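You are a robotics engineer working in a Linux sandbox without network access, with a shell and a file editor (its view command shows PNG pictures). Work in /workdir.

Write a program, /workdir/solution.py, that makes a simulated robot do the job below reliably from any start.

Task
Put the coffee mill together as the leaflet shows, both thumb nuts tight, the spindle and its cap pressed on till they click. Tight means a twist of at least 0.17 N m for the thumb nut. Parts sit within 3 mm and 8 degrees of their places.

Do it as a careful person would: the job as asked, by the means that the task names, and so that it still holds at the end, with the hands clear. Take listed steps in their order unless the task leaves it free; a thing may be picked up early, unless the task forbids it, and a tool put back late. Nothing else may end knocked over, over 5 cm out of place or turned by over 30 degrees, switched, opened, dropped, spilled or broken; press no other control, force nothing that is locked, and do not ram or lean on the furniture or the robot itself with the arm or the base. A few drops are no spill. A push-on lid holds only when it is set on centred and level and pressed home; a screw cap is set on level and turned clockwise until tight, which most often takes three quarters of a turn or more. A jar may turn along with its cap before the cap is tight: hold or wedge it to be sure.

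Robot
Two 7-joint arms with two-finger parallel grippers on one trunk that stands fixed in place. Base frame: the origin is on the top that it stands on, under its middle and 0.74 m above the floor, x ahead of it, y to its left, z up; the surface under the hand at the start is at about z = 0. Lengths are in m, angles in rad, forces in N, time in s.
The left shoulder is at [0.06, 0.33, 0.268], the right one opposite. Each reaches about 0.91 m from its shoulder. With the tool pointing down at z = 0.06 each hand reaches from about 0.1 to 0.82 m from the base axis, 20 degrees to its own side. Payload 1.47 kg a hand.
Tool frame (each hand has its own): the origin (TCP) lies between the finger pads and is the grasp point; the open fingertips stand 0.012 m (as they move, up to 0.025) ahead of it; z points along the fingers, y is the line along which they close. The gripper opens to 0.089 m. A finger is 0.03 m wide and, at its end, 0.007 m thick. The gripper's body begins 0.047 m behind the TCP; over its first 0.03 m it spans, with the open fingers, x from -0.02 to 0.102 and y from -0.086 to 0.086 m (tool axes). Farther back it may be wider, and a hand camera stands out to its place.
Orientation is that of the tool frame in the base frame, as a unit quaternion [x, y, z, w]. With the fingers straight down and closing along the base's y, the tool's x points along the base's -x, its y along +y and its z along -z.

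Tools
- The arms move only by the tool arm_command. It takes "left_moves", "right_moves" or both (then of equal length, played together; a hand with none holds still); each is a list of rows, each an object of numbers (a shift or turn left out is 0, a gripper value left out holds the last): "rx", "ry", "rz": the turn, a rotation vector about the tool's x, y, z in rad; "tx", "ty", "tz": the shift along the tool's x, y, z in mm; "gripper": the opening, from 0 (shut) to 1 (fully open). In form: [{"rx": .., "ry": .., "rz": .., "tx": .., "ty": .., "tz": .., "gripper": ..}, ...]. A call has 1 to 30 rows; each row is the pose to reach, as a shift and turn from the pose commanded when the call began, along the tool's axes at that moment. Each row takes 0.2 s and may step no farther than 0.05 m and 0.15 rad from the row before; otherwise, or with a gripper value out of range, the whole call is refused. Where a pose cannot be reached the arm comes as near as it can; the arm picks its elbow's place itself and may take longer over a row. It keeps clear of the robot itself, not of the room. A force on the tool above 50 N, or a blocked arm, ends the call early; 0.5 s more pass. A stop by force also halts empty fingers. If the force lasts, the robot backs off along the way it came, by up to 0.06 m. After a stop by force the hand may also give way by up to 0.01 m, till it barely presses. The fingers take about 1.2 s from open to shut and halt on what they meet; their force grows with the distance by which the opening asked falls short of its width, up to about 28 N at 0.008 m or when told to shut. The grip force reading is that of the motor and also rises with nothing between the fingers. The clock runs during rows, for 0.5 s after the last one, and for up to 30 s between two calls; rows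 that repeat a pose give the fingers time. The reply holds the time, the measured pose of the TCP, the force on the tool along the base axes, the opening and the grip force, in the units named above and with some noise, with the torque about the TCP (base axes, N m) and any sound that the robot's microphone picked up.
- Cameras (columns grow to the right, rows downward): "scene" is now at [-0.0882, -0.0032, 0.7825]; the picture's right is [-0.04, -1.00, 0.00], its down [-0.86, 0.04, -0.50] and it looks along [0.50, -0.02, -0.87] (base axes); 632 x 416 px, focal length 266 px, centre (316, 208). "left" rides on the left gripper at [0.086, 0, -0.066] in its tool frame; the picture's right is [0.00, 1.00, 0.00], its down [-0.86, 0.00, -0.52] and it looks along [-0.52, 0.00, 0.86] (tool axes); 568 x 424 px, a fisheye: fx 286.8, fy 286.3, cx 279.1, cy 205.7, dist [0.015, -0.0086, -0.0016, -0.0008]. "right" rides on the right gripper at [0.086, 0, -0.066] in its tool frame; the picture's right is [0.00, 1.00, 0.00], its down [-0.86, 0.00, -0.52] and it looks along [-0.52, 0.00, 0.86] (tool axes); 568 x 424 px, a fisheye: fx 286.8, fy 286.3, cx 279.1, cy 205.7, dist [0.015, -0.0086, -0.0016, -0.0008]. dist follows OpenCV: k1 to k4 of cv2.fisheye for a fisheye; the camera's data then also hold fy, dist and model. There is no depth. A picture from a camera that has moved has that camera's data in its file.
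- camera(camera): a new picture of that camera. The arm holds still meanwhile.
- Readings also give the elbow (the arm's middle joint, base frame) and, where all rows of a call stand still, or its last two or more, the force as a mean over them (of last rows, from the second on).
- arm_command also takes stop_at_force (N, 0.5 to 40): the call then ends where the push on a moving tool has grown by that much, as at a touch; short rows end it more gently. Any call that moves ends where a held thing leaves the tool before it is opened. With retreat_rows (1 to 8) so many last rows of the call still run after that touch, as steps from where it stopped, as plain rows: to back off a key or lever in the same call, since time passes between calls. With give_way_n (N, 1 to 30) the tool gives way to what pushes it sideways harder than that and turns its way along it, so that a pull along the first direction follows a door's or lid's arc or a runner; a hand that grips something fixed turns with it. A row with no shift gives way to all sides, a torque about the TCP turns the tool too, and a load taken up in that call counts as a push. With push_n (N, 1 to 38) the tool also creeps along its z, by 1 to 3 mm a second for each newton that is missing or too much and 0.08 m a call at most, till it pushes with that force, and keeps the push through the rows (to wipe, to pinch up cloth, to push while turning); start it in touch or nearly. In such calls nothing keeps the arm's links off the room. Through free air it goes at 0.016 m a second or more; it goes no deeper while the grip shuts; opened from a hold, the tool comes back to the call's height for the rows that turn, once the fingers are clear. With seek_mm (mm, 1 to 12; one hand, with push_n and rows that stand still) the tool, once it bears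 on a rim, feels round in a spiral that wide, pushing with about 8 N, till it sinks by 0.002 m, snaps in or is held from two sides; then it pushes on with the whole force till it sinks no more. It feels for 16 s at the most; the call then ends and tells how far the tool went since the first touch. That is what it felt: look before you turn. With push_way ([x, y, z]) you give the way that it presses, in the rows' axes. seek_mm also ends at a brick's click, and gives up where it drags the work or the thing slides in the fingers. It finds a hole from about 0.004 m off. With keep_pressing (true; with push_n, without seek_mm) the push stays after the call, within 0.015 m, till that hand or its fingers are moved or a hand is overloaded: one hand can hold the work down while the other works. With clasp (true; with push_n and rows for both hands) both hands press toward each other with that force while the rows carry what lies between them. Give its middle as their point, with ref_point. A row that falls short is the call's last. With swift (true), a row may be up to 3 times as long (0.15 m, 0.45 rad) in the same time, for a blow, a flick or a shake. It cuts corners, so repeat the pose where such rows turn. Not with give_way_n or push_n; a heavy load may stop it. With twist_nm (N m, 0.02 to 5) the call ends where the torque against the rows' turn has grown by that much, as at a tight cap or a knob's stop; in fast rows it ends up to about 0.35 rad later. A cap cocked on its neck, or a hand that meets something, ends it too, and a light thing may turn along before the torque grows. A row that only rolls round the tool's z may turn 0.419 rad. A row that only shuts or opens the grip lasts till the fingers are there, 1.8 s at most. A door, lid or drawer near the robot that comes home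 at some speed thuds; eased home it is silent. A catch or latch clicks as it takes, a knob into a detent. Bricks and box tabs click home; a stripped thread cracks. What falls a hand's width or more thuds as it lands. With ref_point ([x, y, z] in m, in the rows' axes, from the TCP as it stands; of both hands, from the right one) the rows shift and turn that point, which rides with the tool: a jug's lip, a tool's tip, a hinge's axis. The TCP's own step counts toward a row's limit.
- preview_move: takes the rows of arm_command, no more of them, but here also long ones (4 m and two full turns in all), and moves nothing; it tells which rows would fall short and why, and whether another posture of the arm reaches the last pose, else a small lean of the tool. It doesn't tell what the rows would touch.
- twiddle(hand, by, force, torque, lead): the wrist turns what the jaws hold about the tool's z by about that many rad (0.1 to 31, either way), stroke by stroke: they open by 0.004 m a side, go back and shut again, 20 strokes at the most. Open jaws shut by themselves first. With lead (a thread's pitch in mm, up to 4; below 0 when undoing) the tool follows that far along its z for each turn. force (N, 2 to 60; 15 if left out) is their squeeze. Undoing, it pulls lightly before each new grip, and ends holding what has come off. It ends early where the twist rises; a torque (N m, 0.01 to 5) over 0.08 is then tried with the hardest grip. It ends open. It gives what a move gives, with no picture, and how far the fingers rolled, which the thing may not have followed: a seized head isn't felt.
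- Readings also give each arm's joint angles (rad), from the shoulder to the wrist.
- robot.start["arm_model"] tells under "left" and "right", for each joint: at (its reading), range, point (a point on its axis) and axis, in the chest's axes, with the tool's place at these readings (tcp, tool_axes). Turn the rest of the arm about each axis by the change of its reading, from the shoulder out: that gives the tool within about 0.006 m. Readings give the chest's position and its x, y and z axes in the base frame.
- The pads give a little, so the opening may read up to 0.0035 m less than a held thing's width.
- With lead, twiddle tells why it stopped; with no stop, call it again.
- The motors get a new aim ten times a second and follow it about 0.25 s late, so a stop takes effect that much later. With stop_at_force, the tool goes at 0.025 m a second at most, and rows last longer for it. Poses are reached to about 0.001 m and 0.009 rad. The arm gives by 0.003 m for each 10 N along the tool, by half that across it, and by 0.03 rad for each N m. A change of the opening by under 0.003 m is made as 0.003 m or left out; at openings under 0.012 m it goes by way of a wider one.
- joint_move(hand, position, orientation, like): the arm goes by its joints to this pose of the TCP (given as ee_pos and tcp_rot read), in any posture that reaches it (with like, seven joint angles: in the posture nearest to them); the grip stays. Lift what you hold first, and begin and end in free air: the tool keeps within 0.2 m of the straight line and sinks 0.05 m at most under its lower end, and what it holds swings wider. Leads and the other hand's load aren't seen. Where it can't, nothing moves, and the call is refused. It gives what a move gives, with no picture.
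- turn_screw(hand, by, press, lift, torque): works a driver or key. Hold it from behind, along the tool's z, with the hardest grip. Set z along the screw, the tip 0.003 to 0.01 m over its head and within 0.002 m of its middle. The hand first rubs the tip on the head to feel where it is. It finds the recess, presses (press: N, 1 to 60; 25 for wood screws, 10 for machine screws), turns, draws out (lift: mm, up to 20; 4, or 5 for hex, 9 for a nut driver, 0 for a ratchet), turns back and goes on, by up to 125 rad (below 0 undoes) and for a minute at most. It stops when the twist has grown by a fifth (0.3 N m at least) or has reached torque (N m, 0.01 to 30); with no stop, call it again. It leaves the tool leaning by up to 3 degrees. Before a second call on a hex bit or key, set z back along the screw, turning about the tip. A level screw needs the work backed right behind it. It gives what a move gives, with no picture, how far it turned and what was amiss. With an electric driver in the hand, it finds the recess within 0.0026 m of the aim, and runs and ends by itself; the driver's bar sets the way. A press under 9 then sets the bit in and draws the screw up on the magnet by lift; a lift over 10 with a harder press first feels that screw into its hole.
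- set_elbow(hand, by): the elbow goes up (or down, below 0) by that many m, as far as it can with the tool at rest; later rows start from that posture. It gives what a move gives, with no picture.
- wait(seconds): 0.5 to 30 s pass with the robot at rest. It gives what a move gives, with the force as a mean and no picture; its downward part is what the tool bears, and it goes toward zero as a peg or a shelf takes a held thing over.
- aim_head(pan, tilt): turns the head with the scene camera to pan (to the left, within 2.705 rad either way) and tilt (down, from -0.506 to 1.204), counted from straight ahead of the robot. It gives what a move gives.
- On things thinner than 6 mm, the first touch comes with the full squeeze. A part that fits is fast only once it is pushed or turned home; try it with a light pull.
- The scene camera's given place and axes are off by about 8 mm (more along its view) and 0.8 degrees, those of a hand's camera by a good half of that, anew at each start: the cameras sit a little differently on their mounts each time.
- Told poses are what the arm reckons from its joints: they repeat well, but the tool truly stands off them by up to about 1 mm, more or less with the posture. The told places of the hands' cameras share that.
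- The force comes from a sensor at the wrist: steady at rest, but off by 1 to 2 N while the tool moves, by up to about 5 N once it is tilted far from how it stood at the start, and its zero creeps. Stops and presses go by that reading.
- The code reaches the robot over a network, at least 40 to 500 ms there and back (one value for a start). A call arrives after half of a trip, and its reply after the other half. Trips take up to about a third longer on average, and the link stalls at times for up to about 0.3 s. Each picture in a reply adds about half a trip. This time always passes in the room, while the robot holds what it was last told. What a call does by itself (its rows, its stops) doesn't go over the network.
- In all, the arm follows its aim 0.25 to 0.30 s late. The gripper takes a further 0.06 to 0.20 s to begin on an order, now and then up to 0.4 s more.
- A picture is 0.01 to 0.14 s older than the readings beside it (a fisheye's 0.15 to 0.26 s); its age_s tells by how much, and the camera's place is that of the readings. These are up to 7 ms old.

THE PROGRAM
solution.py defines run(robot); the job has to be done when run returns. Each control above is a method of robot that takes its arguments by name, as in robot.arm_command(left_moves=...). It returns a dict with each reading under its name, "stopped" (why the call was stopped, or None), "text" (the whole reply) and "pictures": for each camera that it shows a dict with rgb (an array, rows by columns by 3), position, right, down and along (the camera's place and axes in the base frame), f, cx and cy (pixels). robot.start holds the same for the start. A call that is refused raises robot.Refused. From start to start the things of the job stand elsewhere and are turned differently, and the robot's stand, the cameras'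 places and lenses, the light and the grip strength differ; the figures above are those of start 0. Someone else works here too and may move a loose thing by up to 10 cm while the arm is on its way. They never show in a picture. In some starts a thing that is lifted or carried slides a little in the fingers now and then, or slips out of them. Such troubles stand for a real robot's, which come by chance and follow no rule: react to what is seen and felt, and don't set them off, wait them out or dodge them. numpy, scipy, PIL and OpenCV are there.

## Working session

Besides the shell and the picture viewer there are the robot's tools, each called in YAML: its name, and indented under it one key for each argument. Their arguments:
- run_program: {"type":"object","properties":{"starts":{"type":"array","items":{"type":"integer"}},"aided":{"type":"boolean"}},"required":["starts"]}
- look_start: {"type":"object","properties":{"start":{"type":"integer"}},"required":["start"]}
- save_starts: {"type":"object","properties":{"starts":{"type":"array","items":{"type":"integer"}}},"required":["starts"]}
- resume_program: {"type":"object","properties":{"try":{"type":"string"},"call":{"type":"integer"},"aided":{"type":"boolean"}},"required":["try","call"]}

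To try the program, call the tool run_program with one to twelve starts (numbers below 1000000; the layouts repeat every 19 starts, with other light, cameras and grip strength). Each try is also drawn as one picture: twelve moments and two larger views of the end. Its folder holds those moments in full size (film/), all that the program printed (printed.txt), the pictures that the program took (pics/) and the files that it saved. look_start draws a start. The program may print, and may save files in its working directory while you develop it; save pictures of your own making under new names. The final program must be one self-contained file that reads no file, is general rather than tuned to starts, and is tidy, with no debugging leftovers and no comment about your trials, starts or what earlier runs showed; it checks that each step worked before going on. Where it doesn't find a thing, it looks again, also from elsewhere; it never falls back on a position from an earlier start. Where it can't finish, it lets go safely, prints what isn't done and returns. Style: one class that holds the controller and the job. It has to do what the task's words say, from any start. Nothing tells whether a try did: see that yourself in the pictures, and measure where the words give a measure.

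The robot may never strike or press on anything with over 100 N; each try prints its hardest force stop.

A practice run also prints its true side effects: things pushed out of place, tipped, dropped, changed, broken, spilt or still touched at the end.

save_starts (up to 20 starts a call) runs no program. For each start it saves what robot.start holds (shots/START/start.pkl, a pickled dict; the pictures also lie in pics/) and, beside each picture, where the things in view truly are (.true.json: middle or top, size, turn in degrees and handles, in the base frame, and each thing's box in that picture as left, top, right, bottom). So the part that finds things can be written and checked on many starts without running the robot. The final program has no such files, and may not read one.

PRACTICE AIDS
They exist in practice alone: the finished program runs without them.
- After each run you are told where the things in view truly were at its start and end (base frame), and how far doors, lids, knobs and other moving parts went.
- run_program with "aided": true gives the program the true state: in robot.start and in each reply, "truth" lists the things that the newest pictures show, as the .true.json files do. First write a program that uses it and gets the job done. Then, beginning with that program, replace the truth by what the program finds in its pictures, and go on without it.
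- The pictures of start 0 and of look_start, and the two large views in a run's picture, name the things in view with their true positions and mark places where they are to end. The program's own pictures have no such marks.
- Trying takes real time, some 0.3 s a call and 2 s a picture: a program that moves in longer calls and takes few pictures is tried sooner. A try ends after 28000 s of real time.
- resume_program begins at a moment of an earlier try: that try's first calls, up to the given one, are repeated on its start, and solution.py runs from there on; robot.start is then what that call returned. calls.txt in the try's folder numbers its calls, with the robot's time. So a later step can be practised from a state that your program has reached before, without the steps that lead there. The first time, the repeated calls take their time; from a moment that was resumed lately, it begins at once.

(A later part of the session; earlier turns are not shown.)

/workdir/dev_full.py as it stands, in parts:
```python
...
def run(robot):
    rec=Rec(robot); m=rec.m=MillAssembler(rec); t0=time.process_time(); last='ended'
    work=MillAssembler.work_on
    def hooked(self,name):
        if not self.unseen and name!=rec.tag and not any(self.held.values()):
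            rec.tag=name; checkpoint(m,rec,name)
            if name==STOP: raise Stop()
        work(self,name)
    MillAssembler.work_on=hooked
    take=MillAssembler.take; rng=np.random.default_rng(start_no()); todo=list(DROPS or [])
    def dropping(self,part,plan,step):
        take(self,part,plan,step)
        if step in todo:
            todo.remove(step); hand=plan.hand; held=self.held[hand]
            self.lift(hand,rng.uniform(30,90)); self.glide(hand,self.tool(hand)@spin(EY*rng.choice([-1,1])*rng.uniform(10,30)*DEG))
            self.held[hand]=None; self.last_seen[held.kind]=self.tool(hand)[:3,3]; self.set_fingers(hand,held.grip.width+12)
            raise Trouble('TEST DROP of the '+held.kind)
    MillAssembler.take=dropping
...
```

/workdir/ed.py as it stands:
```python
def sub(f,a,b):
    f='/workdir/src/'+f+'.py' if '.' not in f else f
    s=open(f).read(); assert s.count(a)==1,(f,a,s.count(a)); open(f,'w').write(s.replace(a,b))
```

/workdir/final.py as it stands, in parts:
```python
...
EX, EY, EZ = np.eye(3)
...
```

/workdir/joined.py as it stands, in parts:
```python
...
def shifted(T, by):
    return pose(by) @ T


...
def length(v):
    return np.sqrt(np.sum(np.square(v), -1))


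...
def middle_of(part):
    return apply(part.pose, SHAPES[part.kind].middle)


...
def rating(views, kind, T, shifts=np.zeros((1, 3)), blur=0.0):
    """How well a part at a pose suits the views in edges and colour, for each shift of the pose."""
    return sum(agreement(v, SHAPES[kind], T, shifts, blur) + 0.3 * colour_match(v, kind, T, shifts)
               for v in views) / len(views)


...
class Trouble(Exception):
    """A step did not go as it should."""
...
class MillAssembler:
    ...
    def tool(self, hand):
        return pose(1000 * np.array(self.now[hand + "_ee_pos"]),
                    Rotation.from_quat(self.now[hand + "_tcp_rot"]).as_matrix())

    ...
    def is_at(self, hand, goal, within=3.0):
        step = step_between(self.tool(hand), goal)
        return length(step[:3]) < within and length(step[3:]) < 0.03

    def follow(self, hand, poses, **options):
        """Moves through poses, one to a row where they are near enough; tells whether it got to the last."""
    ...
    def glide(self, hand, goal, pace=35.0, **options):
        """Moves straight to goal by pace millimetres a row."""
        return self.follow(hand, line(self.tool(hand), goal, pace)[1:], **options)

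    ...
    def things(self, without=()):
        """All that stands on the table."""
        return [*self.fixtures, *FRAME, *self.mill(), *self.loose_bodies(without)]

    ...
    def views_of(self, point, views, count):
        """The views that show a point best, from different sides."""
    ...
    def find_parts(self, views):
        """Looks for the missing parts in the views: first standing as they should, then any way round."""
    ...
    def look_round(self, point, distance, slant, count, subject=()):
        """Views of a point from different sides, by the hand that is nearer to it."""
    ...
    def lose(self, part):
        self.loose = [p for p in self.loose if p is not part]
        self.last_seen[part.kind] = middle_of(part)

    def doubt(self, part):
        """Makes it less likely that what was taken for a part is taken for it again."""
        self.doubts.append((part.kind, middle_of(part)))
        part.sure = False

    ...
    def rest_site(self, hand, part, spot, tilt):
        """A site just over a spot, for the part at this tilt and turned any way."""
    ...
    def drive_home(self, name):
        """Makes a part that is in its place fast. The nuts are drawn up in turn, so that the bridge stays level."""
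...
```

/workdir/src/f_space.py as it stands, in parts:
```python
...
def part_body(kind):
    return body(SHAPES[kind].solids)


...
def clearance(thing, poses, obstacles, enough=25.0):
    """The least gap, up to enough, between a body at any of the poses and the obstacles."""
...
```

```bash
cd /workdir && cat > /tmp/e2.py <<'EOF'
import sys; sys.path.insert(0,'/workdir')
from ed import sub
# A
sub('l_work','''        now, at_first = (np.diff([rating([v], held.kind, v.tool @ H)[0] for H in holds])[0] for v in (view, held.view))
''','''        now, at_first = (np.diff([rating([v], held.kind, v.tool @ H)[0] for H in holds])[0] if v else 0
                         for v in (view, held.view))
''')
sub('l_work','held.hold, held.exact, held.view = holds[1], False, view','held.hold, held.exact, held.view = holds[1], False, None')
# B
sub('l_work','''        sites = [self.rest_site(hand, part, spot, tilt) for tilt, spot in itertools.product(tilts, spots)]
''','''        sites = [self.rest_site(hand, part, spot + up * EZ, tilt)
                 for tilt, up, spot in itertools.product(tilts, (0, 7), spots)]
''')
# C
sub('c_parts','''    return {"drawer": (10, -10), "crank": (11, -7, 180, 90, -90), "bridge": (90,), "spindle": (90,),
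            "spring": (30, 90), "washer": (20,), "hopper": (12, 90, 180), "ring": (18, 90),
''','''    return {"drawer": (10, -10), "crank": (11, -7, 180, 90, -90), "bridge": (8, 90), "spindle": (82, 90),
            "spring": (30, 60, 90), "washer": (20, 45, 70), "hopper": (12, 90, 180), "ring": (18, 45, 90),
''')
sub('d_zcolour','''            headings = range(0, 180 if kind == "bridge" else 360, 8)
            axis = EY if kind == "crank" and abs(tilt) < 30 else EX
''','''            headings = range(0, 180 if kind == "bridge" and tilt % 90 == 0 else 360, 8)
            axis = EY if kind != "drawer" and abs(tilt) < 30 else EX
''')
sub('i_parts','''                steady = np.ptp(under) > 0 or abs(np.sin(2 * tilt)) < 0.64 and (tilt > 1 or kind == "crank")
''','''                propped = np.ptp(under) or -1.5 < clearance(part_body(kind), [shifted(T, 4 * EZ)], self.things(), 3) < 2.7
                steady = propped or abs(np.sin(2 * tilt)) < 0.64 and (tilt > 1 or kind == "crank")
''')
# D
sub('g_motion','''        self.case_in_doubt = False
''','''        self.case_in_doubt = False
        self.place_in_doubt = None
''')
sub('g_motion','''    def call(self, control, **arguments):''','''    def surprise(self, what, place):
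        """A trouble which may mean that things near a place no longer lie as they did."""
        self.place_in_doubt = place * [1, 1, 0]
        return Trouble(what)

    def call(self, control, **arguments):''')
sub('g_motion','''raise Trouble("the " + part.kind + " slipped out of the fingers")''','''raise self.surprise("the " + part.kind + " slipped out of the fingers", self.tool(hand)[:3, 3])''')
sub('j_search','''    def fetch(self, name):''','''    def find_more(self, views):
        """Looks for the missing parts in new views; what is found has yet to be seen from near by."""
        known = len(self.loose)
        self.find_parts(views)
        for part in self.loose[known:]:
            part.sure = False

    def look_again(self):
        """Brings the parts up to date around a place where something unforeseen has happened."""
        place, self.place_in_doubt, known = self.place_in_doubt, None, list(map(id, self.loose))
        views = self.look_round(place, 300, 22, 2)
        for part in self.loose:
            seen = length(middle_of(part) - place) < 220 and self.views_of(middle_of(part), views, 2)
            print("  again", part.kind, seen and round(max(rating([view], part.kind, part.pose)[0] for view in seen), 2))
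            if seen and max(rating([view], part.kind, part.pose)[0] for view in seen) < 0.35:
                self.lose(part)
        if views:
            self.find_more(views)
        if list(map(id, self.loose)) != known:
            self.barred.clear()

    def fetch(self, name):''')
sub('j_search','''            if views:
                known = len(self.loose)
                self.find_parts(views)
                for part in self.loose[known:]:
                    part.sure = False
        parts''','''            if views:
                self.find_more(views)
        parts''')
sub('j_search','''        if best.score <= least:
            self.doubt(part)''','''        if best.score <= least:
            self.doubt(part)
            self.place_in_doubt = at * [1, 1, 0]''')
sub('l_work','''raise Trouble("the " + part.kind + " is no longer where it was")''','''raise self.surprise("the " + part.kind + " is no longer where it was", middle_of(part))''')
sub('l_work','''raise Trouble("something is in the way of the " + part.kind)''','''raise self.surprise("something is in the way of the " + part.kind, middle_of(part))''')
sub('l_work','''raise Trouble("the drawer does not come down to its ledge")''','''raise self.surprise("the drawer does not come down to its ledge", self.tool(hand)[:3, 3])''')
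sub('l_work','''raise Trouble("the drawer would not go in")''','''raise self.surprise("the drawer would not go in", self.tool(hand)[:3, 3])''')
sub('l_work','''raise Trouble("something is in the way of the drawer's knob")''','''raise self.surprise("something is in the way of the drawer's knob", self.tool(hand)[:3, 3])''')
sub('l_work','''        elif name in self.built:
            self.drive_home(name)''','''        elif self.place_in_doubt is not None:
            self.look_again()
        elif name in self.built:
            self.drive_home(name)''')
# E
sub('l_work','if efforts[name] == 1:','if efforts[name] % 16 == 1:')
sub('l_work','if efforts[name] > 50 or troubles[name] > 15:','if efforts[name] > 64 or troubles[name] > 15:')
EOF
python /tmp/e2.py && python build.py; cat src/f_space.py | sed -n 1,119p
```

```text
long 1454 122                 propped = np.ptp(under) or -1.5 < clearance(part_body(kind), [shifted(T, 4
2296 lines; prints: 2
# ---------------------------------------------------------------- keeping clear

def skin(solids, gap):
    """Points on solids, near enough to each other to show where they meet others."""
    def curves(s):
        yield from creases(s, gap)
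        if s.round:
            a = np.linspace(0, 2 * np.pi, max(6, int(2 * np.pi * s.half[0] / gap)), endpoint=False)
            for z in np.arange(gap - s.half[2], s.half[2], gap):
                ring = np.c_[np.cos(a), np.sin(a), 0 * a] * np.interp(z, [-s.half[2], s.half[2]], s.radii)
                yield ring + z * EZ, ring
        else:
            corners = np.array(list(itertools.product((-1, 1), repeat=3))) * s.half
            yield corners, corners
    return gathered(solids, curves)[0]


def body(solids, gap=5.0):
    points = skin(solids, gap)
    return Record(solids=list(solids), points=points, low=points.min(0), high=points.max(0))


def moved(thing, T):
    points = apply(T, thing.points)
    return Record(solids=placed(thing.solids, T), points=points, low=points.min(0), high=points.max(0))


def joined(*things):
    points = np.concatenate([thing.points for thing in things])
    return Record(solids=[s for thing in things for s in thing.solids], points=points,
                  low=points.min(0), high=points.max(0))


@lru_cache(None)
def part_body(kind):
    return body(SHAPES[kind].solids)


@lru_cache(None)
def hand_body(opening):
    return body(gripper(opening), 9.0)


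def clearance(thing, poses, obstacles, enough=25.0):
    """The least gap, up to enough, between a body at any of the poses and the obstacles."""
    points = np.concatenate([apply(T, thing.points) for T in poses])
    low, high = points.min(0) - enough, points.max(0) + enough
    gap, near = enough, []
    for o in obstacles:
        if np.all(o.low < high) and np.all(o.high > low):
            close = points[np.all((points > o.low - enough) & (points < o.high + enough), 1)]
            if len(close):
                gap = min(gap, -depth_in_any(o.solids, close).max())
            near.append(o.points[np.all((o.points > low) & (o.points < high), 1)])
    if near and gap > 0:
        near = np.concatenate(near)
        near = np.concatenate([apply(inverse(T), near) for T in poses])
        near = near[np.all((near > thing.low - enough) & (near < thing.high + enough), 1)]
        if len(near):
            gap = min(gap, -depth_in_any(thing.solids, near).max())
    return gap


def line(A, B, gap=12.0):
    """Poses along the straight way from A to B."""
    step = step_between(A, B)
    count = int(max(length(step[:3]), 100 * length(step[3:])) / gap) + 2
    return [nudged(A, share * step) for share in np.linspace(0, 1, count)]


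def way_out(load, T, height, obstacles):
    """A free pose, at this height or T's own, that a hand gets to straight from T; or None.

    Where it must, the way slants: away from the robot's own frame if that is near, else toward it.
    """
    feet = [(T[:3, 3] - foot) * [1, 1, 0] for foot in (*map(shoulder, HANDS), -20 * EX)]
    away = min(feet, key=length)
    for by in (0, 35, 80) if length(away) < 260 else (0, -35):
        free = shifted(T, max(0, height - T[2, 3]) * EZ + by * unit(away))
        if clearance(load, [free], obstacles, 16) >= 16:
            gap = clearance(load, line(T, free, 20)[1:], obstacles, 3)
            if gap >= 3 or gap > clearance(load, [T], obstacles, 3):
                return free
    return None


def column(hand, margin=0):
    """An arm's foot and shoulder, with a margin round them."""
    solids = [tube((0, 15), 66, "robot"), tube((15, 170), 54 + min(1.2 * margin, 54), "robot"),
              tube((170, 345 + margin), 66 + margin, "robot"), block((-115, -40), (-32, 32), (10, 100), "robot")]
    return body(placed(solids, pose(shoulder(hand) * [1, 1, 0])), 25)


def other_hand(hand):
    return HANDS[1 - HANDS.index(hand)]


def slabs(spans, margin=0):
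    return [body([block((x[0] - margin, x[1] + margin), (y[0] - margin, y[1] + margin), z, "room")], 2000)
            for x, y, z in spans]


MAST = body([tube((0, 85), 51, "robot"), block((-110, 70), (-27, 27), (80, 111), "robot"),
             block((-70, 12), (-20, 20), (110, 800), "robot")], 12)
FRAME = [*map(column, HANDS), MAST]

# The robot keeps each arm a little off its own column and well off the other's.
KEEP_OFF = {hand: [column(hand, 8), column(other_hand(hand), 63), MAST] for hand in HANDS}
FLOOR = slabs([((-900, 1500), (-1500, 1500), (-300, 0))])

# What stands around the table, counted from its middle: the far wall, the left wall with its
# window and sill, and the things on the counter to the right.
SURROUNDINGS = (((408, 1500), (-1500, 1500), (0, 1500)), ((-50, 500), (600, 1500), (0, 1500)),
                ((-1200, 500), (600, 1500), (0, 240)), ((-1200, 500), (690, 1500), (0, 1500)),
                ((-1200, 10), (548, 700), (160, 245)), ((-1200, 500), (-1500, -690), (0, 320)))

# Places on the left half of the table to look at, each with the camera's side and slant in degrees.
MAIN_PLACES = (90, 160, 20, 12), (400, 200, 180, 12), (480, 380, 180, 12), (280, 400, 0, 12)
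FAR_PLACES = (60, 480, -20, 35), (620, 330, 180, 30), (-30, 170, -20, 35), (300, 60, 90, 20), (330, 520, -90, 25)
```

```bash
cd /workdir && grep -n -B22 -A16 'did not close on the cone' runs/030_start49/log.txt | grep -v -E 'camera' | cut -c1-210
```

```text
162-160 t=311.1 arm_command left {'stop_at_force': 5, 'rows': 3, 'last': {'tx': -0.02, 'ty': -0.5, 'tz': 12.7}} p [261.4, -124.2, 167.4] F [-0.1, -0.6, -0.5] M [0.09, -0.01, 0.0] o 8.0 g 27.5 
163-161 t=314.3 arm_command left {'stop_at_force': 3.0, 'rows': 14, 'last': {'tx': 0.23, 'ty': -0.06, 'tz': 22.6, 'ry': -0.01}} p [261.6, -125.2, 150.1] F [0.0, -0.2, 0.4] M [0.06, 0.01, -0.01] o 8.0 g 27.4 sto
164-  poke [0. 0.] [-0.46  0.57] 1.3 [-0.14  0.15  0.4 ] False
165-162 t=317.8 arm_command left {'stop_at_force': 18, 'rows': 14, 'last': {'tx': 0.02, 'ty': 0.04, 'tz': 11.2}} p [262.3, -125.9, 148.5] F [-1.9, 5.4, 15.6] M [0.19, -0.03, 0.0] o 8.0 g 27.3 heard: snap
166-  pressed 18 True [-1.9  5.4 15.6]
167-163 t=320.0 arm_command left {'rows': 1, 'last': {'gripper': 0.19}} p [261.3, -124.5, 148.2] F [-0.2, -0.5, -0.2] M [0.08, -0.04, 0.0] o 16.8 g 0.1 
168-164 t=321.6 arm_command left {'rows': 4, 'last': {'tx': 0.2, 'ty': -0.22, 'tz': -65.72}} p [261.7, -124.5, 204.3] F [-0.2, -0.2, -0.5] M [0.04, -0.02, -0.01] o 16.8 g 0.1 
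170-  seated [-0.14  0.09  0.01 -0.05  0.  ] 0.46 120
171---- checkpoint cone after call 166 t 322.8
172-  plan cone | cone cone right 14 20.900000000000002 2.4
173-167 t=338.6 arm_command right {'rows': 1, 'last': {'gripper': 0.36}} p [309.9, -324.9, 459.7] F [0.0, 0.2, 0.1] M [-0.02, 0.01, 0.0] o 32.4 g 0.0 
174-168 t=339.6 arm_command left {'rows': 1, 'last': {'tx': -0.05, 'ty': 0.05, 'tz': -15.8}} p [261.9, -124.9, 219.9] F [0.0, -0.4, 0.1] M [0.07, 0.0, -0.01] o 16.8 g 0.0 
175-169 t=342.7 joint_move left {} p [309.6, 325.4, 460.4] F [0.1, -0.5, -0.1] M [0.07, 0.02, -0.01] o 16.8 g 0.0 
176-170 t=346.2 joint_move right {} p [81.1, 105.0, 91.9] F [-0.3, 0.3, 0.1] M [-0.04, -0.03, 0.01] o 32.4 g 0.1 
178-  located cone [-0.62 -1.31 -0.  ] 0.92 0.85
179-173 t=348.8 arm_command right {'rows': 1, 'last': {'tx': 4.83, 'ty': 0.91, 'tz': 24.53}} p [81.5, 102.9, 67.5] F [0.1, 0.5, 0.3] M [-0.05, 0.01, 0.01] o 32.4 g 0.0 
180-174 t=350.9 arm_command right {'stop_at_force': 6, 'rows': 7, 'last': {'tx': 7.79, 'ty': -0.36, 'tz': 29.56}} p [82.2, 103.4, 35.8] F [0.1, 0.3, 0.5] M [-0.03, 0.0, 0.01] o 32.4 g 0.1 
181-175 t=352.5 arm_command right {'rows': 1, 'last': {'gripper': 0.0}} p [82.3, 103.4, 35.8] F [0.0, 0.3, 0.5] M [-0.03, -0.01, 0.01] o 0.0 g 21.5 
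182-  grasp off [0.82 0.32 0.97] opening 0.0 18.4
183-176 t=354.0 arm_command right {'rows': 1, 'last': {'gripper': 0.36}} p [82.3, 103.4, 35.8] F [0.0, 0.3, 0.4] M [-0.03, -0.01, 0.01] o 32.0 g 0.0 
184:Trouble at 354 s, with the cone: the fingers did not close on the cone.
185-177 t=362.6 arm_command right {'stop_at_force': 15, 'rows': 10, 'last': {'tx': -47.04, 'ty': -0.14, 'tz': -188.42}} p [81.4, 104.3, 231.2] F [-0.1, 0.7, 0.2] M [-0.08, -0.01, 0.02] o 32.0 g 0.1 
186-178 t=366.3 joint_move right {} p [310.0, -325.2, 460.0] F [-0.1, 0.1, 0.3] M [-0.01, -0.02, 0.0] o 32.0 g 0.0 
187-179 t=369.4 joint_move left {} p [76.1, 81.2, 105.9] F [-0.3, -0.4, 0.3] M [0.06, -0.04, -0.01] o 16.8 g 0.1 
189-182 t=372.6 joint_move left {} p [109.3, 98.3, 98.6] F [-0.4, -0.2, 0.2] M [0.03, -0.08, -0.02] o 16.8 g 0.1 
191-185 t=377.8 joint_move left {} p [92.1, 151.9, 119.7] F [-0.2, -0.6, 0.2] M [0.09, -0.03, -0.02] o 16.8 g 0.0 
192-186 t=380.3 joint_move left {} p [71.8, 88.8, 107.6] F [0.2, -0.4, 0.2] M [0.05, 0.02, 0.0] o 16.8 g 0.0 
194-  inspected [('cone', np.float64(-0.19), 0), ('cone', np.float64(-0.14), 0), ('cone', np.float64(-0.16), 90)]
195-    TRUE cone [0.1, 0.144, 0.012] tilt 0 | believed []
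196-189 t=384.9 arm_command left {'rows': 7, 'last': {'tx': 47.48, 'ty': 0.16, 'tz': -237.7}} p [71.0, 89.9, 349.8] F [0.0, -0.5, -0.4] M [0.08, 0.0, -0.01] o 16.8 g 0.1 
197-190 t=386.7 joint_move left {} p [32.9, 108.3, 349.3] F [-0.2, -0.6, 0.1] M [0.09, -0.02, -0.02] o 16.8 g 0.0 
198-191 t=388.4 arm_command left {'rows': 5, 'last': {'tx': -23.01, 'ty': -0.29, 'tz': 147.97, 'rz': 0.01}} p [32.6, 108.5, 199.6] F [-0.3, -0.1, -0.1] M [0.03, -0.04, -0.01] o 16.8 g 0.1 
200-194 t=391.9 joint_move left {} p [225.3, 70.7, 203.0] F [-0.6, -0.5, 0.2] M [0.08, -0.1, 0.0] o 16.8 g 0.0 
```

```bash
cd /workdir && grep -E 'checkpoint|Trouble|  in |plan|TRUE|located|inspected' runs/030_start55/log.txt | cut -c1-170 | head -90; grep -n -B8 -A3 'in the way of the bridge' runs/030_start55/log.txt | cut -c1-260
```

```text
--- checkpoint drawer after call 68 t 138.8
  inspected [('drawer', 0.7, 12), ('drawer', 0.7, 11), ('drawer', 0.7, 11)]
    TRUE drawer [0.387, 0.161, 0.026] tilt 12 | believed [[387.1, 160.7, 25.1]]
  plan drawer | drawer None right 9 30.166666666666668 1.8
  located drawer [-0.46  0.3   0.29] 0.94 0.7
    TRUE hold drawer [ 0.11  0.37 -0.81] tilt 12 11.4 
Trouble at 233 s, with the drawer: the drawer slipped out of the fingers.
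  inspected [('drawer', 0.71, 11), ('drawer', 0.72, 11), ('drawer', 0.71, 11)]
    TRUE drawer [0.389, 0.16, 0.025] tilt 12 | believed [[388.9, 159.7, 25.1]]
  plan drawer | drawer None right 9 28.708333333333332 1.8
  located drawer [-0.54  0.49  0.27] 0.88 0.72
    TRUE hold drawer [0.3  0.61 0.03] tilt 12 11.6 
  inspected [('drawer', 0.82, 0), ('drawer', 0.82, 0), ('drawer', 0.82, 0)]
    TRUE drawer [0.346, -0.436, 0.019] tilt 0 | believed [[346.1, -435.6, 19.0]]
  plan drawer | drawer drawer right 0 26.083333333333336 0.9
  located drawer [ 0.07 -0.73 -0.  ] 0.97 0.82
    TRUE hold drawer [-0.05  0.01 -0.03] tilt 0 0.3 
    TRUE hold drawer [ 0.98  0.27 -0.46] tilt 1 1.5 
  in hand [-0.24 -0.38 -0.52 -0.06 -0.  ] [-0.52 -0.37 -0.7   0.13 -0.  ] -0.0 -0.01
  in -0.3 0 0 46.0 [ 0.46 -0.45 -0.3 ]
  in -0.3 -0.8 0 45.2 [-0.01 -0.1  -0.2 ]
  in -0.3 0.8 0 45.7 [ 0.13 -0.72 -0.1 ]
  in -0.3 0 1.5 45.5 [ 0.03 -0.71 -0.1 ]
  in -0.3 0 -1.5 45.3 [-0.12 -1.29  0.1 ]
Trouble at 430 s, with the drawer: the drawer would not go in.
    TRUE hold drawer [ 0.55  0.13 -0.67] tilt 0 1.5 
  in hand [-0.44 -0.21 -0.38 -0.8  -0.  ] [-0.35 -0.23 -0.41 -0.94 -0.  ] 0.0 0.0
  in -1.6 0 0 -0.2 [-1.43 -1.27  1.4 ]
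--- checkpoint spindle after call 183 t 474.4
  plan spindle | spindle spindle left 0 81.5 0.4
  located spindle [-0.49 -0.46 -0.  ] 0.44 0.67
    TRUE hold spindle [-0.53 -0.12 -0.25] tilt 0 0.1 
    TRUE hold spindle [0.12 0.18 0.05] tilt 0 0.3 
  in hand [ 0.2   0.07 -0.07 -0.14 -0.  ] [ 0.1  -0.03 -0.82 -1.09  0.  ] -0.0 0.03
--- checkpoint cone after call 215 t 531.6
  plan cone | cone cone left 14 20.900000000000002 2.1
  located cone [ 0.43 -0.2  -0.  ] 0.93 0.85
    TRUE hold cone [-0.46 -0.42 -0.11] tilt 0 0.4 
    TRUE hold cone [-0.45 -0.52 -0.29] tilt 0 0.2 
  in hand [-0.12  0.   -0.06 -0.08 -0.  ] [-0.14  0.01 -0.19 -0.59  0.  ] 0.0 0.01
--- checkpoint ring after call 237 t 577.0
  inspected [('ring', 0.35, 7), ('ring', 0.51, 0), ('ring', 0.75, 19)]
    TRUE ring [0.459, 0.425, 0.019] tilt 19 | believed [[459.1, 424.6, 17.7]]
  plan ring | ring ring left 14 19.337500000000002 2.5
  located ring [0.08 0.01 0.09] 0.84 0.75
    TRUE hold ring [-0.21  0.33 -1.25] tilt 19 18.8 
Trouble at 634 s, with the ring: the ring slipped out of the fingers.
  inspected [('ring', 0.79, 14), ('ring', 0.72, 9), ('ring', 0.79, 14)]
    TRUE ring [0.459, 0.433, 0.017] tilt 14 | believed [[458.6, 432.8, 15.7]]
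  plan ring | ring ring left 14 19.337500000000002 2.5
  located ring [0.11 0.24 0.21] 0.82 0.79
    TRUE hold ring [ 0.46  0.05 -1.13] tilt 14 14.1 
    TRUE hold ring [-0.05 -0.12 -0.84] tilt 0 0.3 
  in hand [-1.09  0.02 -0.49 -1.3   0.  ] [-1.86 -0.08 -0.95 -1.33 -0.  ] 0.01 -0.01
--- checkpoint spring after call 297 t 720.0
  inspected [('spring', 0.87, 0), ('spring', 0.19, 0), ('spring', 0.87, 0), ('spring', 0.48, 23)]
    TRUE spring [0.356, 0.28, 0.019] tilt 0 | believed [[356.0, 279.6, 18.6]]
  plan spring | spring spring left 0 14.666666666666666 0.9
  located spring [-0.84  0.74 -0.  ] 0.79 0.87
    TRUE hold spring [-1.61 -0.01 -0.4 ] tilt 0 0.3 
    TRUE hold spring [-0.89 -0.54 -1.3 ] tilt 0 0.1 
  in hand [ 0.08  0.31 -0.03 -0.04 -0.  ] [-3.14 -0.15  0.43  7.21  0.  ] 0.16 0.03
--- checkpoint washer after call 329 t 774.4
  plan washer | washer washer left 0 1.8 1.9
  located washer [ 0.32 -0.99 -0.  ] 1.03 1.03
    TRUE hold washer [-0.96 -0.23 -0.2 ] tilt 0 0.4 
    TRUE hold washer [-0.62  0.01 -0.4 ] tilt 0 0.3 
  in hand [-0.47 -0.08 -0.17 -0.25 -0.  ] [-1.16 -0.06 -0.94 -2.03  0.  ] 0.02 0.02
--- checkpoint hopper after call 351 t 817.4
  plan hopper | hopper hopper right 9 42.708333333333336 1.7
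  located hopper [-0.88  0.08 -0.  ] 0.91 0.9
    TRUE hold hopper [ 0.8  -0.69  0.07] tilt 0 0.2 
    TRUE hold hopper [ 0.24  0.27 -0.45] tilt 0 0.0 
  in hand [-0.78 -0.35 -0.53  0.23  0.  ] [-0.99 -0.36 -0.77  0.22 -0.  ] 0.0 0.0
--- checkpoint bridge after call 376 t 883.6
  plan bridge | bridge bridge left 0 3.4 1.6
  located bridge [ 0.31  0.41 -0.  ] 1.03 1.15
Trouble at 900 s, with the bridge: something is in the way of the bridge.
  inspected [('bridge', 0.58, 0), ('bridge', 1.2, 0), ('bridge', 0.57, 0), ('bridge', 0.44, 83)]
    TRUE bridge [0.46, -0.15, 0.02] tilt 0 | believed [[459.9, -149.6, 19.4]]
  plan bridge | bridge bridge left 0 3.4 1.6
  located bridge [ 0.42  0.01 -0.  ] 0.98 1.2
    TRUE hold bridge [ 0.15  0.37 -0.61] tilt 0 0.4 
    TRUE hold bridge [-0.04  0.07  0.3 ] tilt 1 0.2 
  in hand [ 0.05  0.09 -0.56 -0.25 -0.  ] [-0.38  0.06 -1.15  0.03 -0.  ] 0.02 0.02
--- checkpoint first nut after call 416 t 972.8
  plan first nut | nut first nut left 0 9.0 1.1
  located nut [ 0.36  0.33 -0.  ] 0.97 1.05
    TRUE hold nut [-0.99 -0.02  0.  ] tilt 1 0.4 
    TRUE hold nut [-0.74 -0.22  0.01] tilt 0 0.3 
421-  plan bridge | bridge bridge left 0 3.4 1.6
422-377 t=886.2 arm_command left {'rows': 1, 'last': {'gripper': 0.43}} p [310.4, 325.1, 459.8] F [-0.5, -0.6, 0.1] M [0.07, -0.08, 0.02] o 37.6 g 0.1 
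423-378 t=889.0 joint_move right {} p [309.3, -325.0, 460.3] F [0.1, 0.1, 0.1] M [-0.01, 0.02, -0.01] o 69.7 g 0.1 
424-379 t=894.5 joint_move left {} p [460.0, -149.4, 92.4] F [-0.4, -0.5, 0.1] M [0.07, -0.07, 0.02] o 37.6 g 0.1 
425-381 camera left shot 75
426-  located bridge [ 0.31  0.41 -0.  ] 1.03 1.15
427-382 t=897.5 arm_command left {'rows': 1, 'last': {'tx': -0.58, 'ty': 0.08, 'tz': 24.69}} p [460.2, -150.8, 69.8] F [-0.5, -0.5, 1.0] M [0.05, -0.08, 0.01] o 37.6 g 0.2 
428-383 t=899.9 arm_command left {'stop_at_force': 6, 'rows': 7, 'last': {'tx': 0.97, 'ty': -0.28, 'tz': 31.78}} p [459.3, -148.8, 35.5] F [-0.5, -0.5, 0.1] M [0.07, -0.1, 0.02] o 37.6 g 0.2 
429:Trouble at 900 s, with the bridge: something is in the way of the bridge.
430-384 t=908.6 arm_command left {'stop_at_force': 15, 'rows': 10, 'last': {'tz': -194.5}} p [460.2, -150.0, 231.7] F [-0.8, -0.6, 0.3] M [0.07, -0.14, 0.01] o 37.6 g 0.0 
431-385 t=914.1 joint_move left {} p [309.9, 325.2, 459.4] F [-0.5, -0.7, 0.2] M [0.09, -0.09, 0.03] o 37.6 g 0.1 
432-386 t=917.8 joint_move right {} p [499.5, -170.1, 153.8] F [0.1, 0.3, 0.0] M [-0.04, 0.02, 0.0] o 69.7 g 0.0 
```

```bash
cd /workdir && for f in runs/02[3-9]*/log.txt runs/030*/log.txt; do echo -n "$(echo $f | cut -d/ -f2) "; grep -E '^  in -?[0-9]' $f | awk '{printf "(%s %s %s => %s) ", $2,$3,$4,$5}'; echo; done | grep '=>' | cut -c1-260; sed -n '/Trouble at 233/,/Trouble at 430/p' runs/030_start55/log.txt | tail -24 | cut -c1-230
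```

```text
023_start3 (6.7 0 0 => 17.4) (6.7 -0.8 0 => 10.9) 
023_start5 (0.6 0 0 => 0.3) 
023_start6 (-0.8 0 0 => 45.4) (-0.8 -0.8 0 => 45.1) (-0.8 0.8 0 => -0.7) 
023_start7 (-0.2 0 0 => 0.7) 
024_start19 (0.0 0 0 => -0.8) 
024_start22 (0.2 0 0 => -0.4) 
024_start25 (0.5 0 0 => 45.8) (0.5 -0.8 0 => 0.1) 
024_start32 (2.1 0 0 => -0.4) 
025_start21 (0.2 0 0 => 42.7) (0.2 -0.8 0 => 33.8) (0.2 0.8 0 => 55.0) (0.2 0 1.5 => 42.7) (0.2 0 -1.5 => 43.1) (-0.3 0 0 => 13.8) (-0.3 -0.8 0 => 21.1) (-0.3 0.8 0 => 54.5) (-0.3 0 1.5 => 42.9) (-0.3 0 -1.5 => 42.9) (-0.2 0 0 => 4.2) 
025_start23 (-0.1 0 0 => -0.1) 
025_start24 (0.3 0 0 => -0.2) 
025_start26 (0.4 0 0 => -0.1) 
025_start28 (0.8 0 0 => -1.0) 
025_start29 (-1.8 0 0 => -0.3) 
025_start31 (7.4 0 0 => -0.3) 
025_start35 (-0.4 0 0 => 45.1) (-0.4 -0.8 0 => 0.6) 
025_start38 (-0.3 0 0 => 45.9) (-0.3 -0.8 0 => 0.6) 
025_start39 (-1.1 0 0 => -0.5) 
026_start20 (-0.3 0 0 => 21.2) (-0.3 0 0 => 0.5) 
026_start21 (4.2 0 0 => -0.5) 
026_start24 (-0.5 0 0 => -0.1) 
026_start27 (1.4 0 0 => 0.1) 
026_start29 (0 0 0 => 43.9) (0 -0.8 0 => 0.6) 
026_start30 (0.4 0 0 => 0.3) 
026_start31 (-0.5 0 0 => 44.3) (-0.5 -0.8 0 => 0.9) 
026_start33 (0.1 0 0 => -0.2) 
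026_start34 (0.5 0 0 => -0.1) 
026_start35 (-0.5 0 0 => -0.1) 
026_start36 (-0.2 0 0 => -0.5) 
026_start37 (-1.0 0 0 => 6.1) 
029_start43 (0.4 0 0 => 0.3) 
029_start45 (0.3 0 0 => -0.4) 
030_start43 (6.2 0 0 => 1.8) 
030_start45 (0.1 0 0 => 0.4) 
030_start49 (-0.1 0 0 => -0.9) 
030_start52 (0.1 0 0 => 43.3) (0.1 -0.8 0 => 43.5) (0.1 0.8 0 => 55.5) (0.1 0 1.5 => -0.1) 
030_start55 (-0.3 0 0 => 46.0) (-0.3 -0.8 0 => 45.2) (-0.3 0.8 0 => 45.7) (-0.3 0 1.5 => 45.5) (-0.3 0 -1.5 => 45.3) (-1.6 0 0 => -0.2) 
030_start56 (0.1 0 0 => -0.7) 
030_start58 (-0.1 0 0 => -0.2) 
030_start59 (-0.5 0 0 => 18.3) (-0.5 0 0 => -0.0) 
030_start65 (-1.9 0 0 => 9.2) 
030_start69 (0.2 0 0 => -0.3) 
030_start70 (2.2 0 0 => 44.8) (2.2 -0.8 0 => -0.2) 
148 t=403.8 arm_command right {'stop_at_force': 5, 'rows': 5, 'last': {'tx': 1.24, 'ty': 0.58, 'tz': 33.0}} p [218.4, 20.5, 63.1] F [-0.1, -0.2, -0.4] M [0.02, 0.0, -0.01] o 56.3 g 27.3 
149 t=406.4 arm_command right {'stop_at_force': 3.0, 'rows': 9, 'last': {'tx': -0.05, 'ty': -0.05, 'tz': 16.11}} p [218.2, 21.7, 51.1] F [-0.3, -0.2, 1.1] M [0.03, -0.09, -0.02] o 56.3 g 26.5 stopped in row 9 (right hand): the for
150 t=407.7 arm_command right {'rows': 2, 'last': {'tx': -0.38, 'ty': 1.18, 'tz': 0.01}} p [217.2, 19.3, 51.3] F [-0.3, 0.0, -0.1] M [0.0, -0.02, 0.0] o 56.3 g 26.2 
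151 t=409.7 arm_command right {'stop_at_force': 5, 'rows': 18, 'last': {'tx': 53.86, 'ty': -1.28, 'tz': 0.55, 'ry': 0.03}} p [224.9, 21.0, 50.9] F [-0.4, -0.5, -0.3] M [0.03, -0.01, -0.03] o 56.3 g 26.4 stopped in row 6 (right han
  in -0.3 0 0 46.0 [ 0.46 -0.45 -0.3 ]
152 t=410.8 arm_command right {'rows': 1, 'last': {'tx': -6.99, 'ty': -0.19, 'rx': 0.01}} p [217.9, 21.1, 51.2] F [0.0, -0.4, -0.5] M [0.04, 0.02, -0.01] o 56.3 g 26.3 
153 t=412.1 arm_command right {'rows': 2, 'last': {'tx': -0.01, 'ty': 0.61, 'tz': 0.9, 'rx': -0.01, 'rz': 0.01}} p [217.7, 20.8, 50.8] F [-0.3, 0.3, 0.4] M [0.01, -0.06, 0.02] o 56.3 g 26.5 
154 t=414.2 arm_command right {'stop_at_force': 5, 'rows': 18, 'last': {'tx': 53.23, 'ty': -0.05, 'tz': 0.86, 'ry': 0.03, 'rz': -0.01}} p [225.8, 20.1, 49.7] F [-0.1, 0.0, -0.2] M [-0.02, 0.02, -0.02] o 56.3 g 26.6 stopped in row 
  in -0.3 -0.8 0 45.2 [-0.01 -0.1  -0.2 ]
155 t=415.3 arm_command right {'rows': 1, 'last': {'tx': -7.82, 'ty': -1.11, 'tz': -0.35, 'ry': 0.01}} p [218.2, 21.0, 50.2] F [0.2, -0.2, 0.0] M [0.02, 0.04, -0.01] o 56.3 g 26.5 
156 t=416.6 arm_command right {'rows': 2, 'last': {'tx': -0.36, 'ty': 0.47, 'tz': -1.69, 'rz': 0.01}} p [217.2, 20.0, 52.4] F [-0.1, -0.2, -0.4] M [0.03, 0.01, -0.01] o 56.3 g 26.7 
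157 t=418.7 arm_command right {'stop_at_force': 5, 'rows': 18, 'last': {'tx': 53.8, 'ty': -0.58, 'tz': 0.53, 'ry': 0.03}} p [225.2, 21.4, 50.7] F [-0.7, -0.2, -0.1] M [-0.03, 0.07, -0.04] o 56.3 g 26.9 stopped in row 6 (right hand
  in -0.3 0.8 0 45.7 [ 0.13 -0.72 -0.1 ]
158 t=419.8 arm_command right {'rows': 1, 'last': {'tx': -7.35, 'ty': 0.24, 'tz': -1.04}} p [218.3, 20.7, 53.1] F [0.1, 0.1, -0.4] M [-0.02, 0.04, -0.01] o 56.3 g 26.0 
159 t=421.0 arm_command right {'rows': 2, 'last': {'tx': -0.36, 'ty': 1.67, 'tz': 2.01, 'rz': 0.01}} p [217.9, 19.1, 50.4] F [0.0, 0.5, -0.3] M [-0.09, 0.02, 0.0] o 56.3 g 26.7 
160 t=423.3 arm_command right {'stop_at_force': 5, 'rows': 18, 'last': {'tx': 53.16, 'ty': -0.04, 'tz': -0.65, 'ry': 0.03}} p [225.5, 20.0, 50.8] F [-0.7, -0.1, -0.1] M [0.01, 0.01, -0.02] o 56.3 g 26.3 stopped in row 7 (right han
  in -0.3 0 1.5 45.5 [ 0.03 -0.71 -0.1 ]
161 t=424.3 arm_command right {'rows': 1, 'last': {'tx': -7.5, 'ty': 0.33, 'tz': -0.11, 'rx': 0.01, 'rz': -0.01}} p [218.6, 18.8, 51.6] F [0.3, 0.1, -0.2] M [-0.02, 0.06, 0.0] o 56.3 g 26.2 
162 t=425.6 arm_command right {'rows': 2, 'last': {'tx': -0.48, 'ty': -3.25, 'tz': 0.51}} p [217.2, 21.5, 51.5] F [0.2, -0.4, 0.1] M [0.04, 0.04, 0.0] o 56.3 g 26.2 
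163 t=427.8 arm_command right {'stop_at_force': 5, 'rows': 18, 'last': {'tx': 53.66, 'ty': -0.7, 'tz': 0.33, 'ry': 0.03, 'rz': -0.01}} p [225.4, 23.3, 50.2] F [-1.3, 0.0, 0.1] M [0.04, 0.01, 0.05] o 56.3 g 26.6 stopped in row 7 (r
  in -0.3 0 -1.5 45.3 [-0.12 -1.29  0.1 ]
164 t=428.9 arm_command right {'rows': 1, 'last': {'tx': -7.73, 'ty': 0.52, 'tz': -0.71, 'rz': 0.01}} p [218.4, 21.7, 51.3] F [0.1, -0.1, -0.2] M [0.01, 0.03, 0.0] o 56.3 g 26.5 
165 t=430.3 arm_command right {'rows': 3, 'last': {'tx': -1.08, 'ty': 0.04, 'tz': -44.99}} p [217.8, 21.3, 96.9] F [0.1, -0.3, -0.6] M [0.04, 0.02, -0.01] o 56.3 g 26.8 
Trouble at 430 s, with the drawer: the drawer would not go in.
```

```bash
cd /workdir && cat > /tmp/e3.py <<'EOF'
import sys; sys.path.insert(0,'/workdir')
from ed import sub
sub('i_parts','''                propped = np.ptp(under) or -1.5 < clearance(part_body(kind), [shifted(T, 4 * EZ)], self.things(), 3) < 2.7
                steady = propped or''','''                gap = clearance(part_body(kind), [shifted(T, 4 * EZ)], self.things(), 3)
                propped = np.ptp(under) > 0 or -1.5 < gap < 2.7
                steady = propped or''')
sub('l_work','''        if self.glide(hand, shifted(goal, 30 * EZ)):
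            self.follow(hand, [shifted(goal, h * EZ) for h in (25, 20, 15, 11, 7, 3.5, 0)], stop_at_force=6)
        return''','''        way = [shifted(goal, h * EZ) for h in (30, 25, 20, 15, 11, 7, 3.5, 0)]
        if self.glide(hand, way[0]) and self.follow(hand, way[1:], stop_at_force=6) and not self.is_at(hand, goal, 1.8):
            self.follow(hand, [goal], stop_at_force=6)
        return''')
sub('l_work','((0, 0), (-0.8, 0), (0.8, 0), (0, 1.5), (0, -1.5))','((0, 0), (-0.8, 0), (0.8, 0), (0, 1.5), (0, -1.5), (1.8, 0), (-1.6, 0))')
EOF
python /tmp/e3.py && python build.py && cat tidy.py t_st2.py | head -90
```

```text
2298 lines; prints: 2
from devrun import *
import json,glob,io,contextlib
def pic_view(f,mount=None):
    d=json.load(open(f[:-4]+'.json')); d['rgb']=cv2.imread(f)[...,::-1].copy(); h=f.split('_')[-1][:-4]
    v=make_view(d,h); v.n=int(f.split('/')[-1].split('_')[0])
    if h=='scene': v.camera=v.told; return v
    v.tool=v.told@inverse(MOUNT); v.camera=v.tool@(MOUNT if mount is None else mount[h]); v.blinds=placed(gripper(89),v.tool); del v.blinds[1:5]
    return v
def pics(run): return sorted(glob.glob(f'runs/{run}/pics/*.png'),key=lambda f:int(f.split('/')[-1].split('_')[0]))
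def replay(run,parts=True):
    F=[f for f in pics(run) if '/000_' not in f]
    V=[pic_view(f) for f in F[:19]]
    m=MillAssembler(Fake({})); m.find_room(V[0]); m.case=m.spot_case(V[0])
    for k in (1,10):
        vs=V[k:k+5]; h=vs[0].hand; m.case=upright(m.case_in(vs[0],m.case,30).pose); m.calibrate(h,vs)
        for v in V[k:k+9]: assert v.hand==h; v.camera=v.tool@m.mount[h]
    V=V[1:]; m.refine_room(V); m.find_opening(V); m.learn_wood(V)
    if parts: m.find_boards(V); m.find_parts(V)
    m.unseen=[]
    return m,V
def later(m,run,*ns):
    out=[]
    for n in ns:
        v=pic_view(glob.glob(f'runs/{run}/pics/{n:03d}_*.png')[0],m.mount); v.wood=m.wood.get(v.hand); out.append(v)
    return out
def show(p): return f"{p.kind} {middle_of(p).round(0).tolist()} s={p.score:.2f} tilt={angle_between(p.pose[:3,2],EZ)/DEG:.0f}{' sure' if p.sure else ''}"
from devrun import *
def state(run,step,shot,lift=0):
    S=pickle.load(open('runs/'+run+'/shots.pkl','rb')); p=S[shot]
    m=MillAssembler(Fake(p['now'])); restore(m,'runs/'+run+'/state_'+step+'.pkl'); m.now=dict(p['now'])
    c=p['ctx']; m.held=c['held']; m.case=c['case']; m.built=c['built']
    for h,k in m.held.items():
        if k and any(q.kind==k.kind for q in m.loose):
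            q=min([q for q in m.loose if q.kind==k.kind],key=lambda q:length(middle_of(q)-m.tool(h)[:3,3])); m.lose(q)
    if lift: put(m,p['hand'],shifted(m.tool(p['hand']),lift*EZ))
    return m
def put(m,h,T,q=None):
    if q is None:
        Q=postures(h,T); q=Q[np.argmin(length(Q-m.joints(h)))]
    m.now={**m.now,h+'_ee_pos':(T[:3,3]/1000).tolist(),h+'_tcp_rot':Rotation.from_matrix(T[:3,:3]).as_quat().tolist(),h+'_joint angles':list(q)}
def gaps(m,h,T,parked=False):
    return [(k,round(g,1)) for k,o in enumerate(m.obstacles(h,parked=parked)) if (g:=clearance(m.load(h),[T],[o],30))<30]
def armgaps(m,h,q):
    _,b,r=arm_frames(h,q)
    return [(k,np.round(g,0).tolist()) for k,o in enumerate(m.obstacles(h)) if (g:=-depth_in_any(o.solids,b[0])-r).min()<15]
```

```bash
cd /workdir && python - <<'EOF'
import glob,re
n=0;rows=[]
for f in sorted(glob.glob('runs/0[23]*/log.txt')):
    L=open(f).read().split('\n'); 
    if any('TEST DROP' in l for l in L): continue
    n+=1
    for i,l in enumerate(L):
        if 'slipped out' in l:
            k=[x for x in L[max(0,i-4):i] if ' t=' in x][-2]
            p=re.search(r' p (\[.*?\])',k).group(1)
            kind=l.split('the ')[-2].split()[0]
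            t=[x for x in L[i:i+120] if 'TRUE '+kind in x]
            print(f.split('/')[1],kind,k.split()[2],p,t[0].split('|')[0].strip() if t else '?')
print(n)
EOF
```

```text
021_start9 ring arm_command [365.4, 527.1, 180.5] ?
021_start9 hopper arm_command [68.2, 205.0, 101.6] ?
021_start9 nut arm_command [502.2, -242.1, 88.7] ?
022_start10 spring joint_move [393.3, 291.5, 193.8] ?
022_start12 cone arm_command [286.9, 426.2, 97.8] ?
022_start12 cap arm_command [244.2, -189.7, 93.6] ?
022_start18 drawer joint_move [327.2, 162.2, 153.2] ?
022_start18 ring arm_command [593.7, 335.0, 89.1] ?
022_start2 drawer joint_move [348.1, 440.7, 351.4] ?
025_start21 bridge joint_move [425.6, -180.0, 221.7] TRUE bridge [0.431, -0.187, 0.012] tilt 0
025_start23 hopper arm_command [284.6, 386.0, 110.2] TRUE hopper [0.279, 0.385, 0.025] tilt 0
025_start23 crank arm_command [327.3, -161.2, 94.6] TRUE crank [0.306, -0.146, 0.008] tilt 126
025_start38 bridge joint_move [440.8, -201.0, 220.3] TRUE bridge [0.448, -0.217, 0.018] tilt 8
026_start24 ring arm_command [545.1, 326.9, 90.8] TRUE ring [0.523, 0.332, 0.012] tilt 0
026_start24 nut arm_command [587.0, -371.3, 217.1] TRUE nut [0.387, -0.084, 0.137] tilt 0
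026_start27 cone arm_command [476.0, 388.7, 99.7] TRUE cone [0.464, 0.381, 0.012] tilt 0
026_start27 nut arm_command [207.1, -150.9, 91.0] TRUE nut [0.203, 0.028, 0.137] tilt 0
026_start31 drawer joint_move [379.2, 110.6, 181.7] TRUE drawer [0.36, 0.176, 0.019] tilt 0
026_start33 cap arm_command [346.7, -248.6, 92.3] TRUE cap [0.399, -0.172, 0.016] tilt 88
030_start52 drawer joint_move [559.9, 411.4, 220.3] TRUE drawer [0.553, 0.405, 0.019] tilt 0
030_start52 cone arm_command [434.7, 406.7, 92.2] TRUE cone [0.425, 0.414, 0.012] tilt 0
030_start55 drawer arm_command [377.1, 153.7, 105.0] TRUE drawer [0.389, 0.16, 0.025] tilt 12
030_start55 ring joint_move [459.6, 417.9, 180.2] TRUE ring [0.459, 0.433, 0.017] tilt 14
030_start55 crank arm_command [444.6, -59.2, 99.0] TRUE crank [0.459, -0.072, 0.01] tilt 176
030_start56 drawer arm_command [319.3, 158.6, 74.7] TRUE drawer [0.318, 0.15, 0.029] tilt 3
63
```

```bash
cd /workdir && sed -i "s/todo=list(DROPS or \[\])/todo=list(DROPS or (rng.choice(list(STEPS),3,replace=False) if 100<=start_no()<200 else []))/" dev_full.py && grep -n 'todo=' dev_full.py && cp dev_full.py solution.py
```

```text
18:    take=MillAssembler.take; rng=np.random.default_rng(start_no()); todo=list(DROPS or (rng.choice(list(STEPS),3,replace=False) if 100<=start_no()<200 else []))
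```

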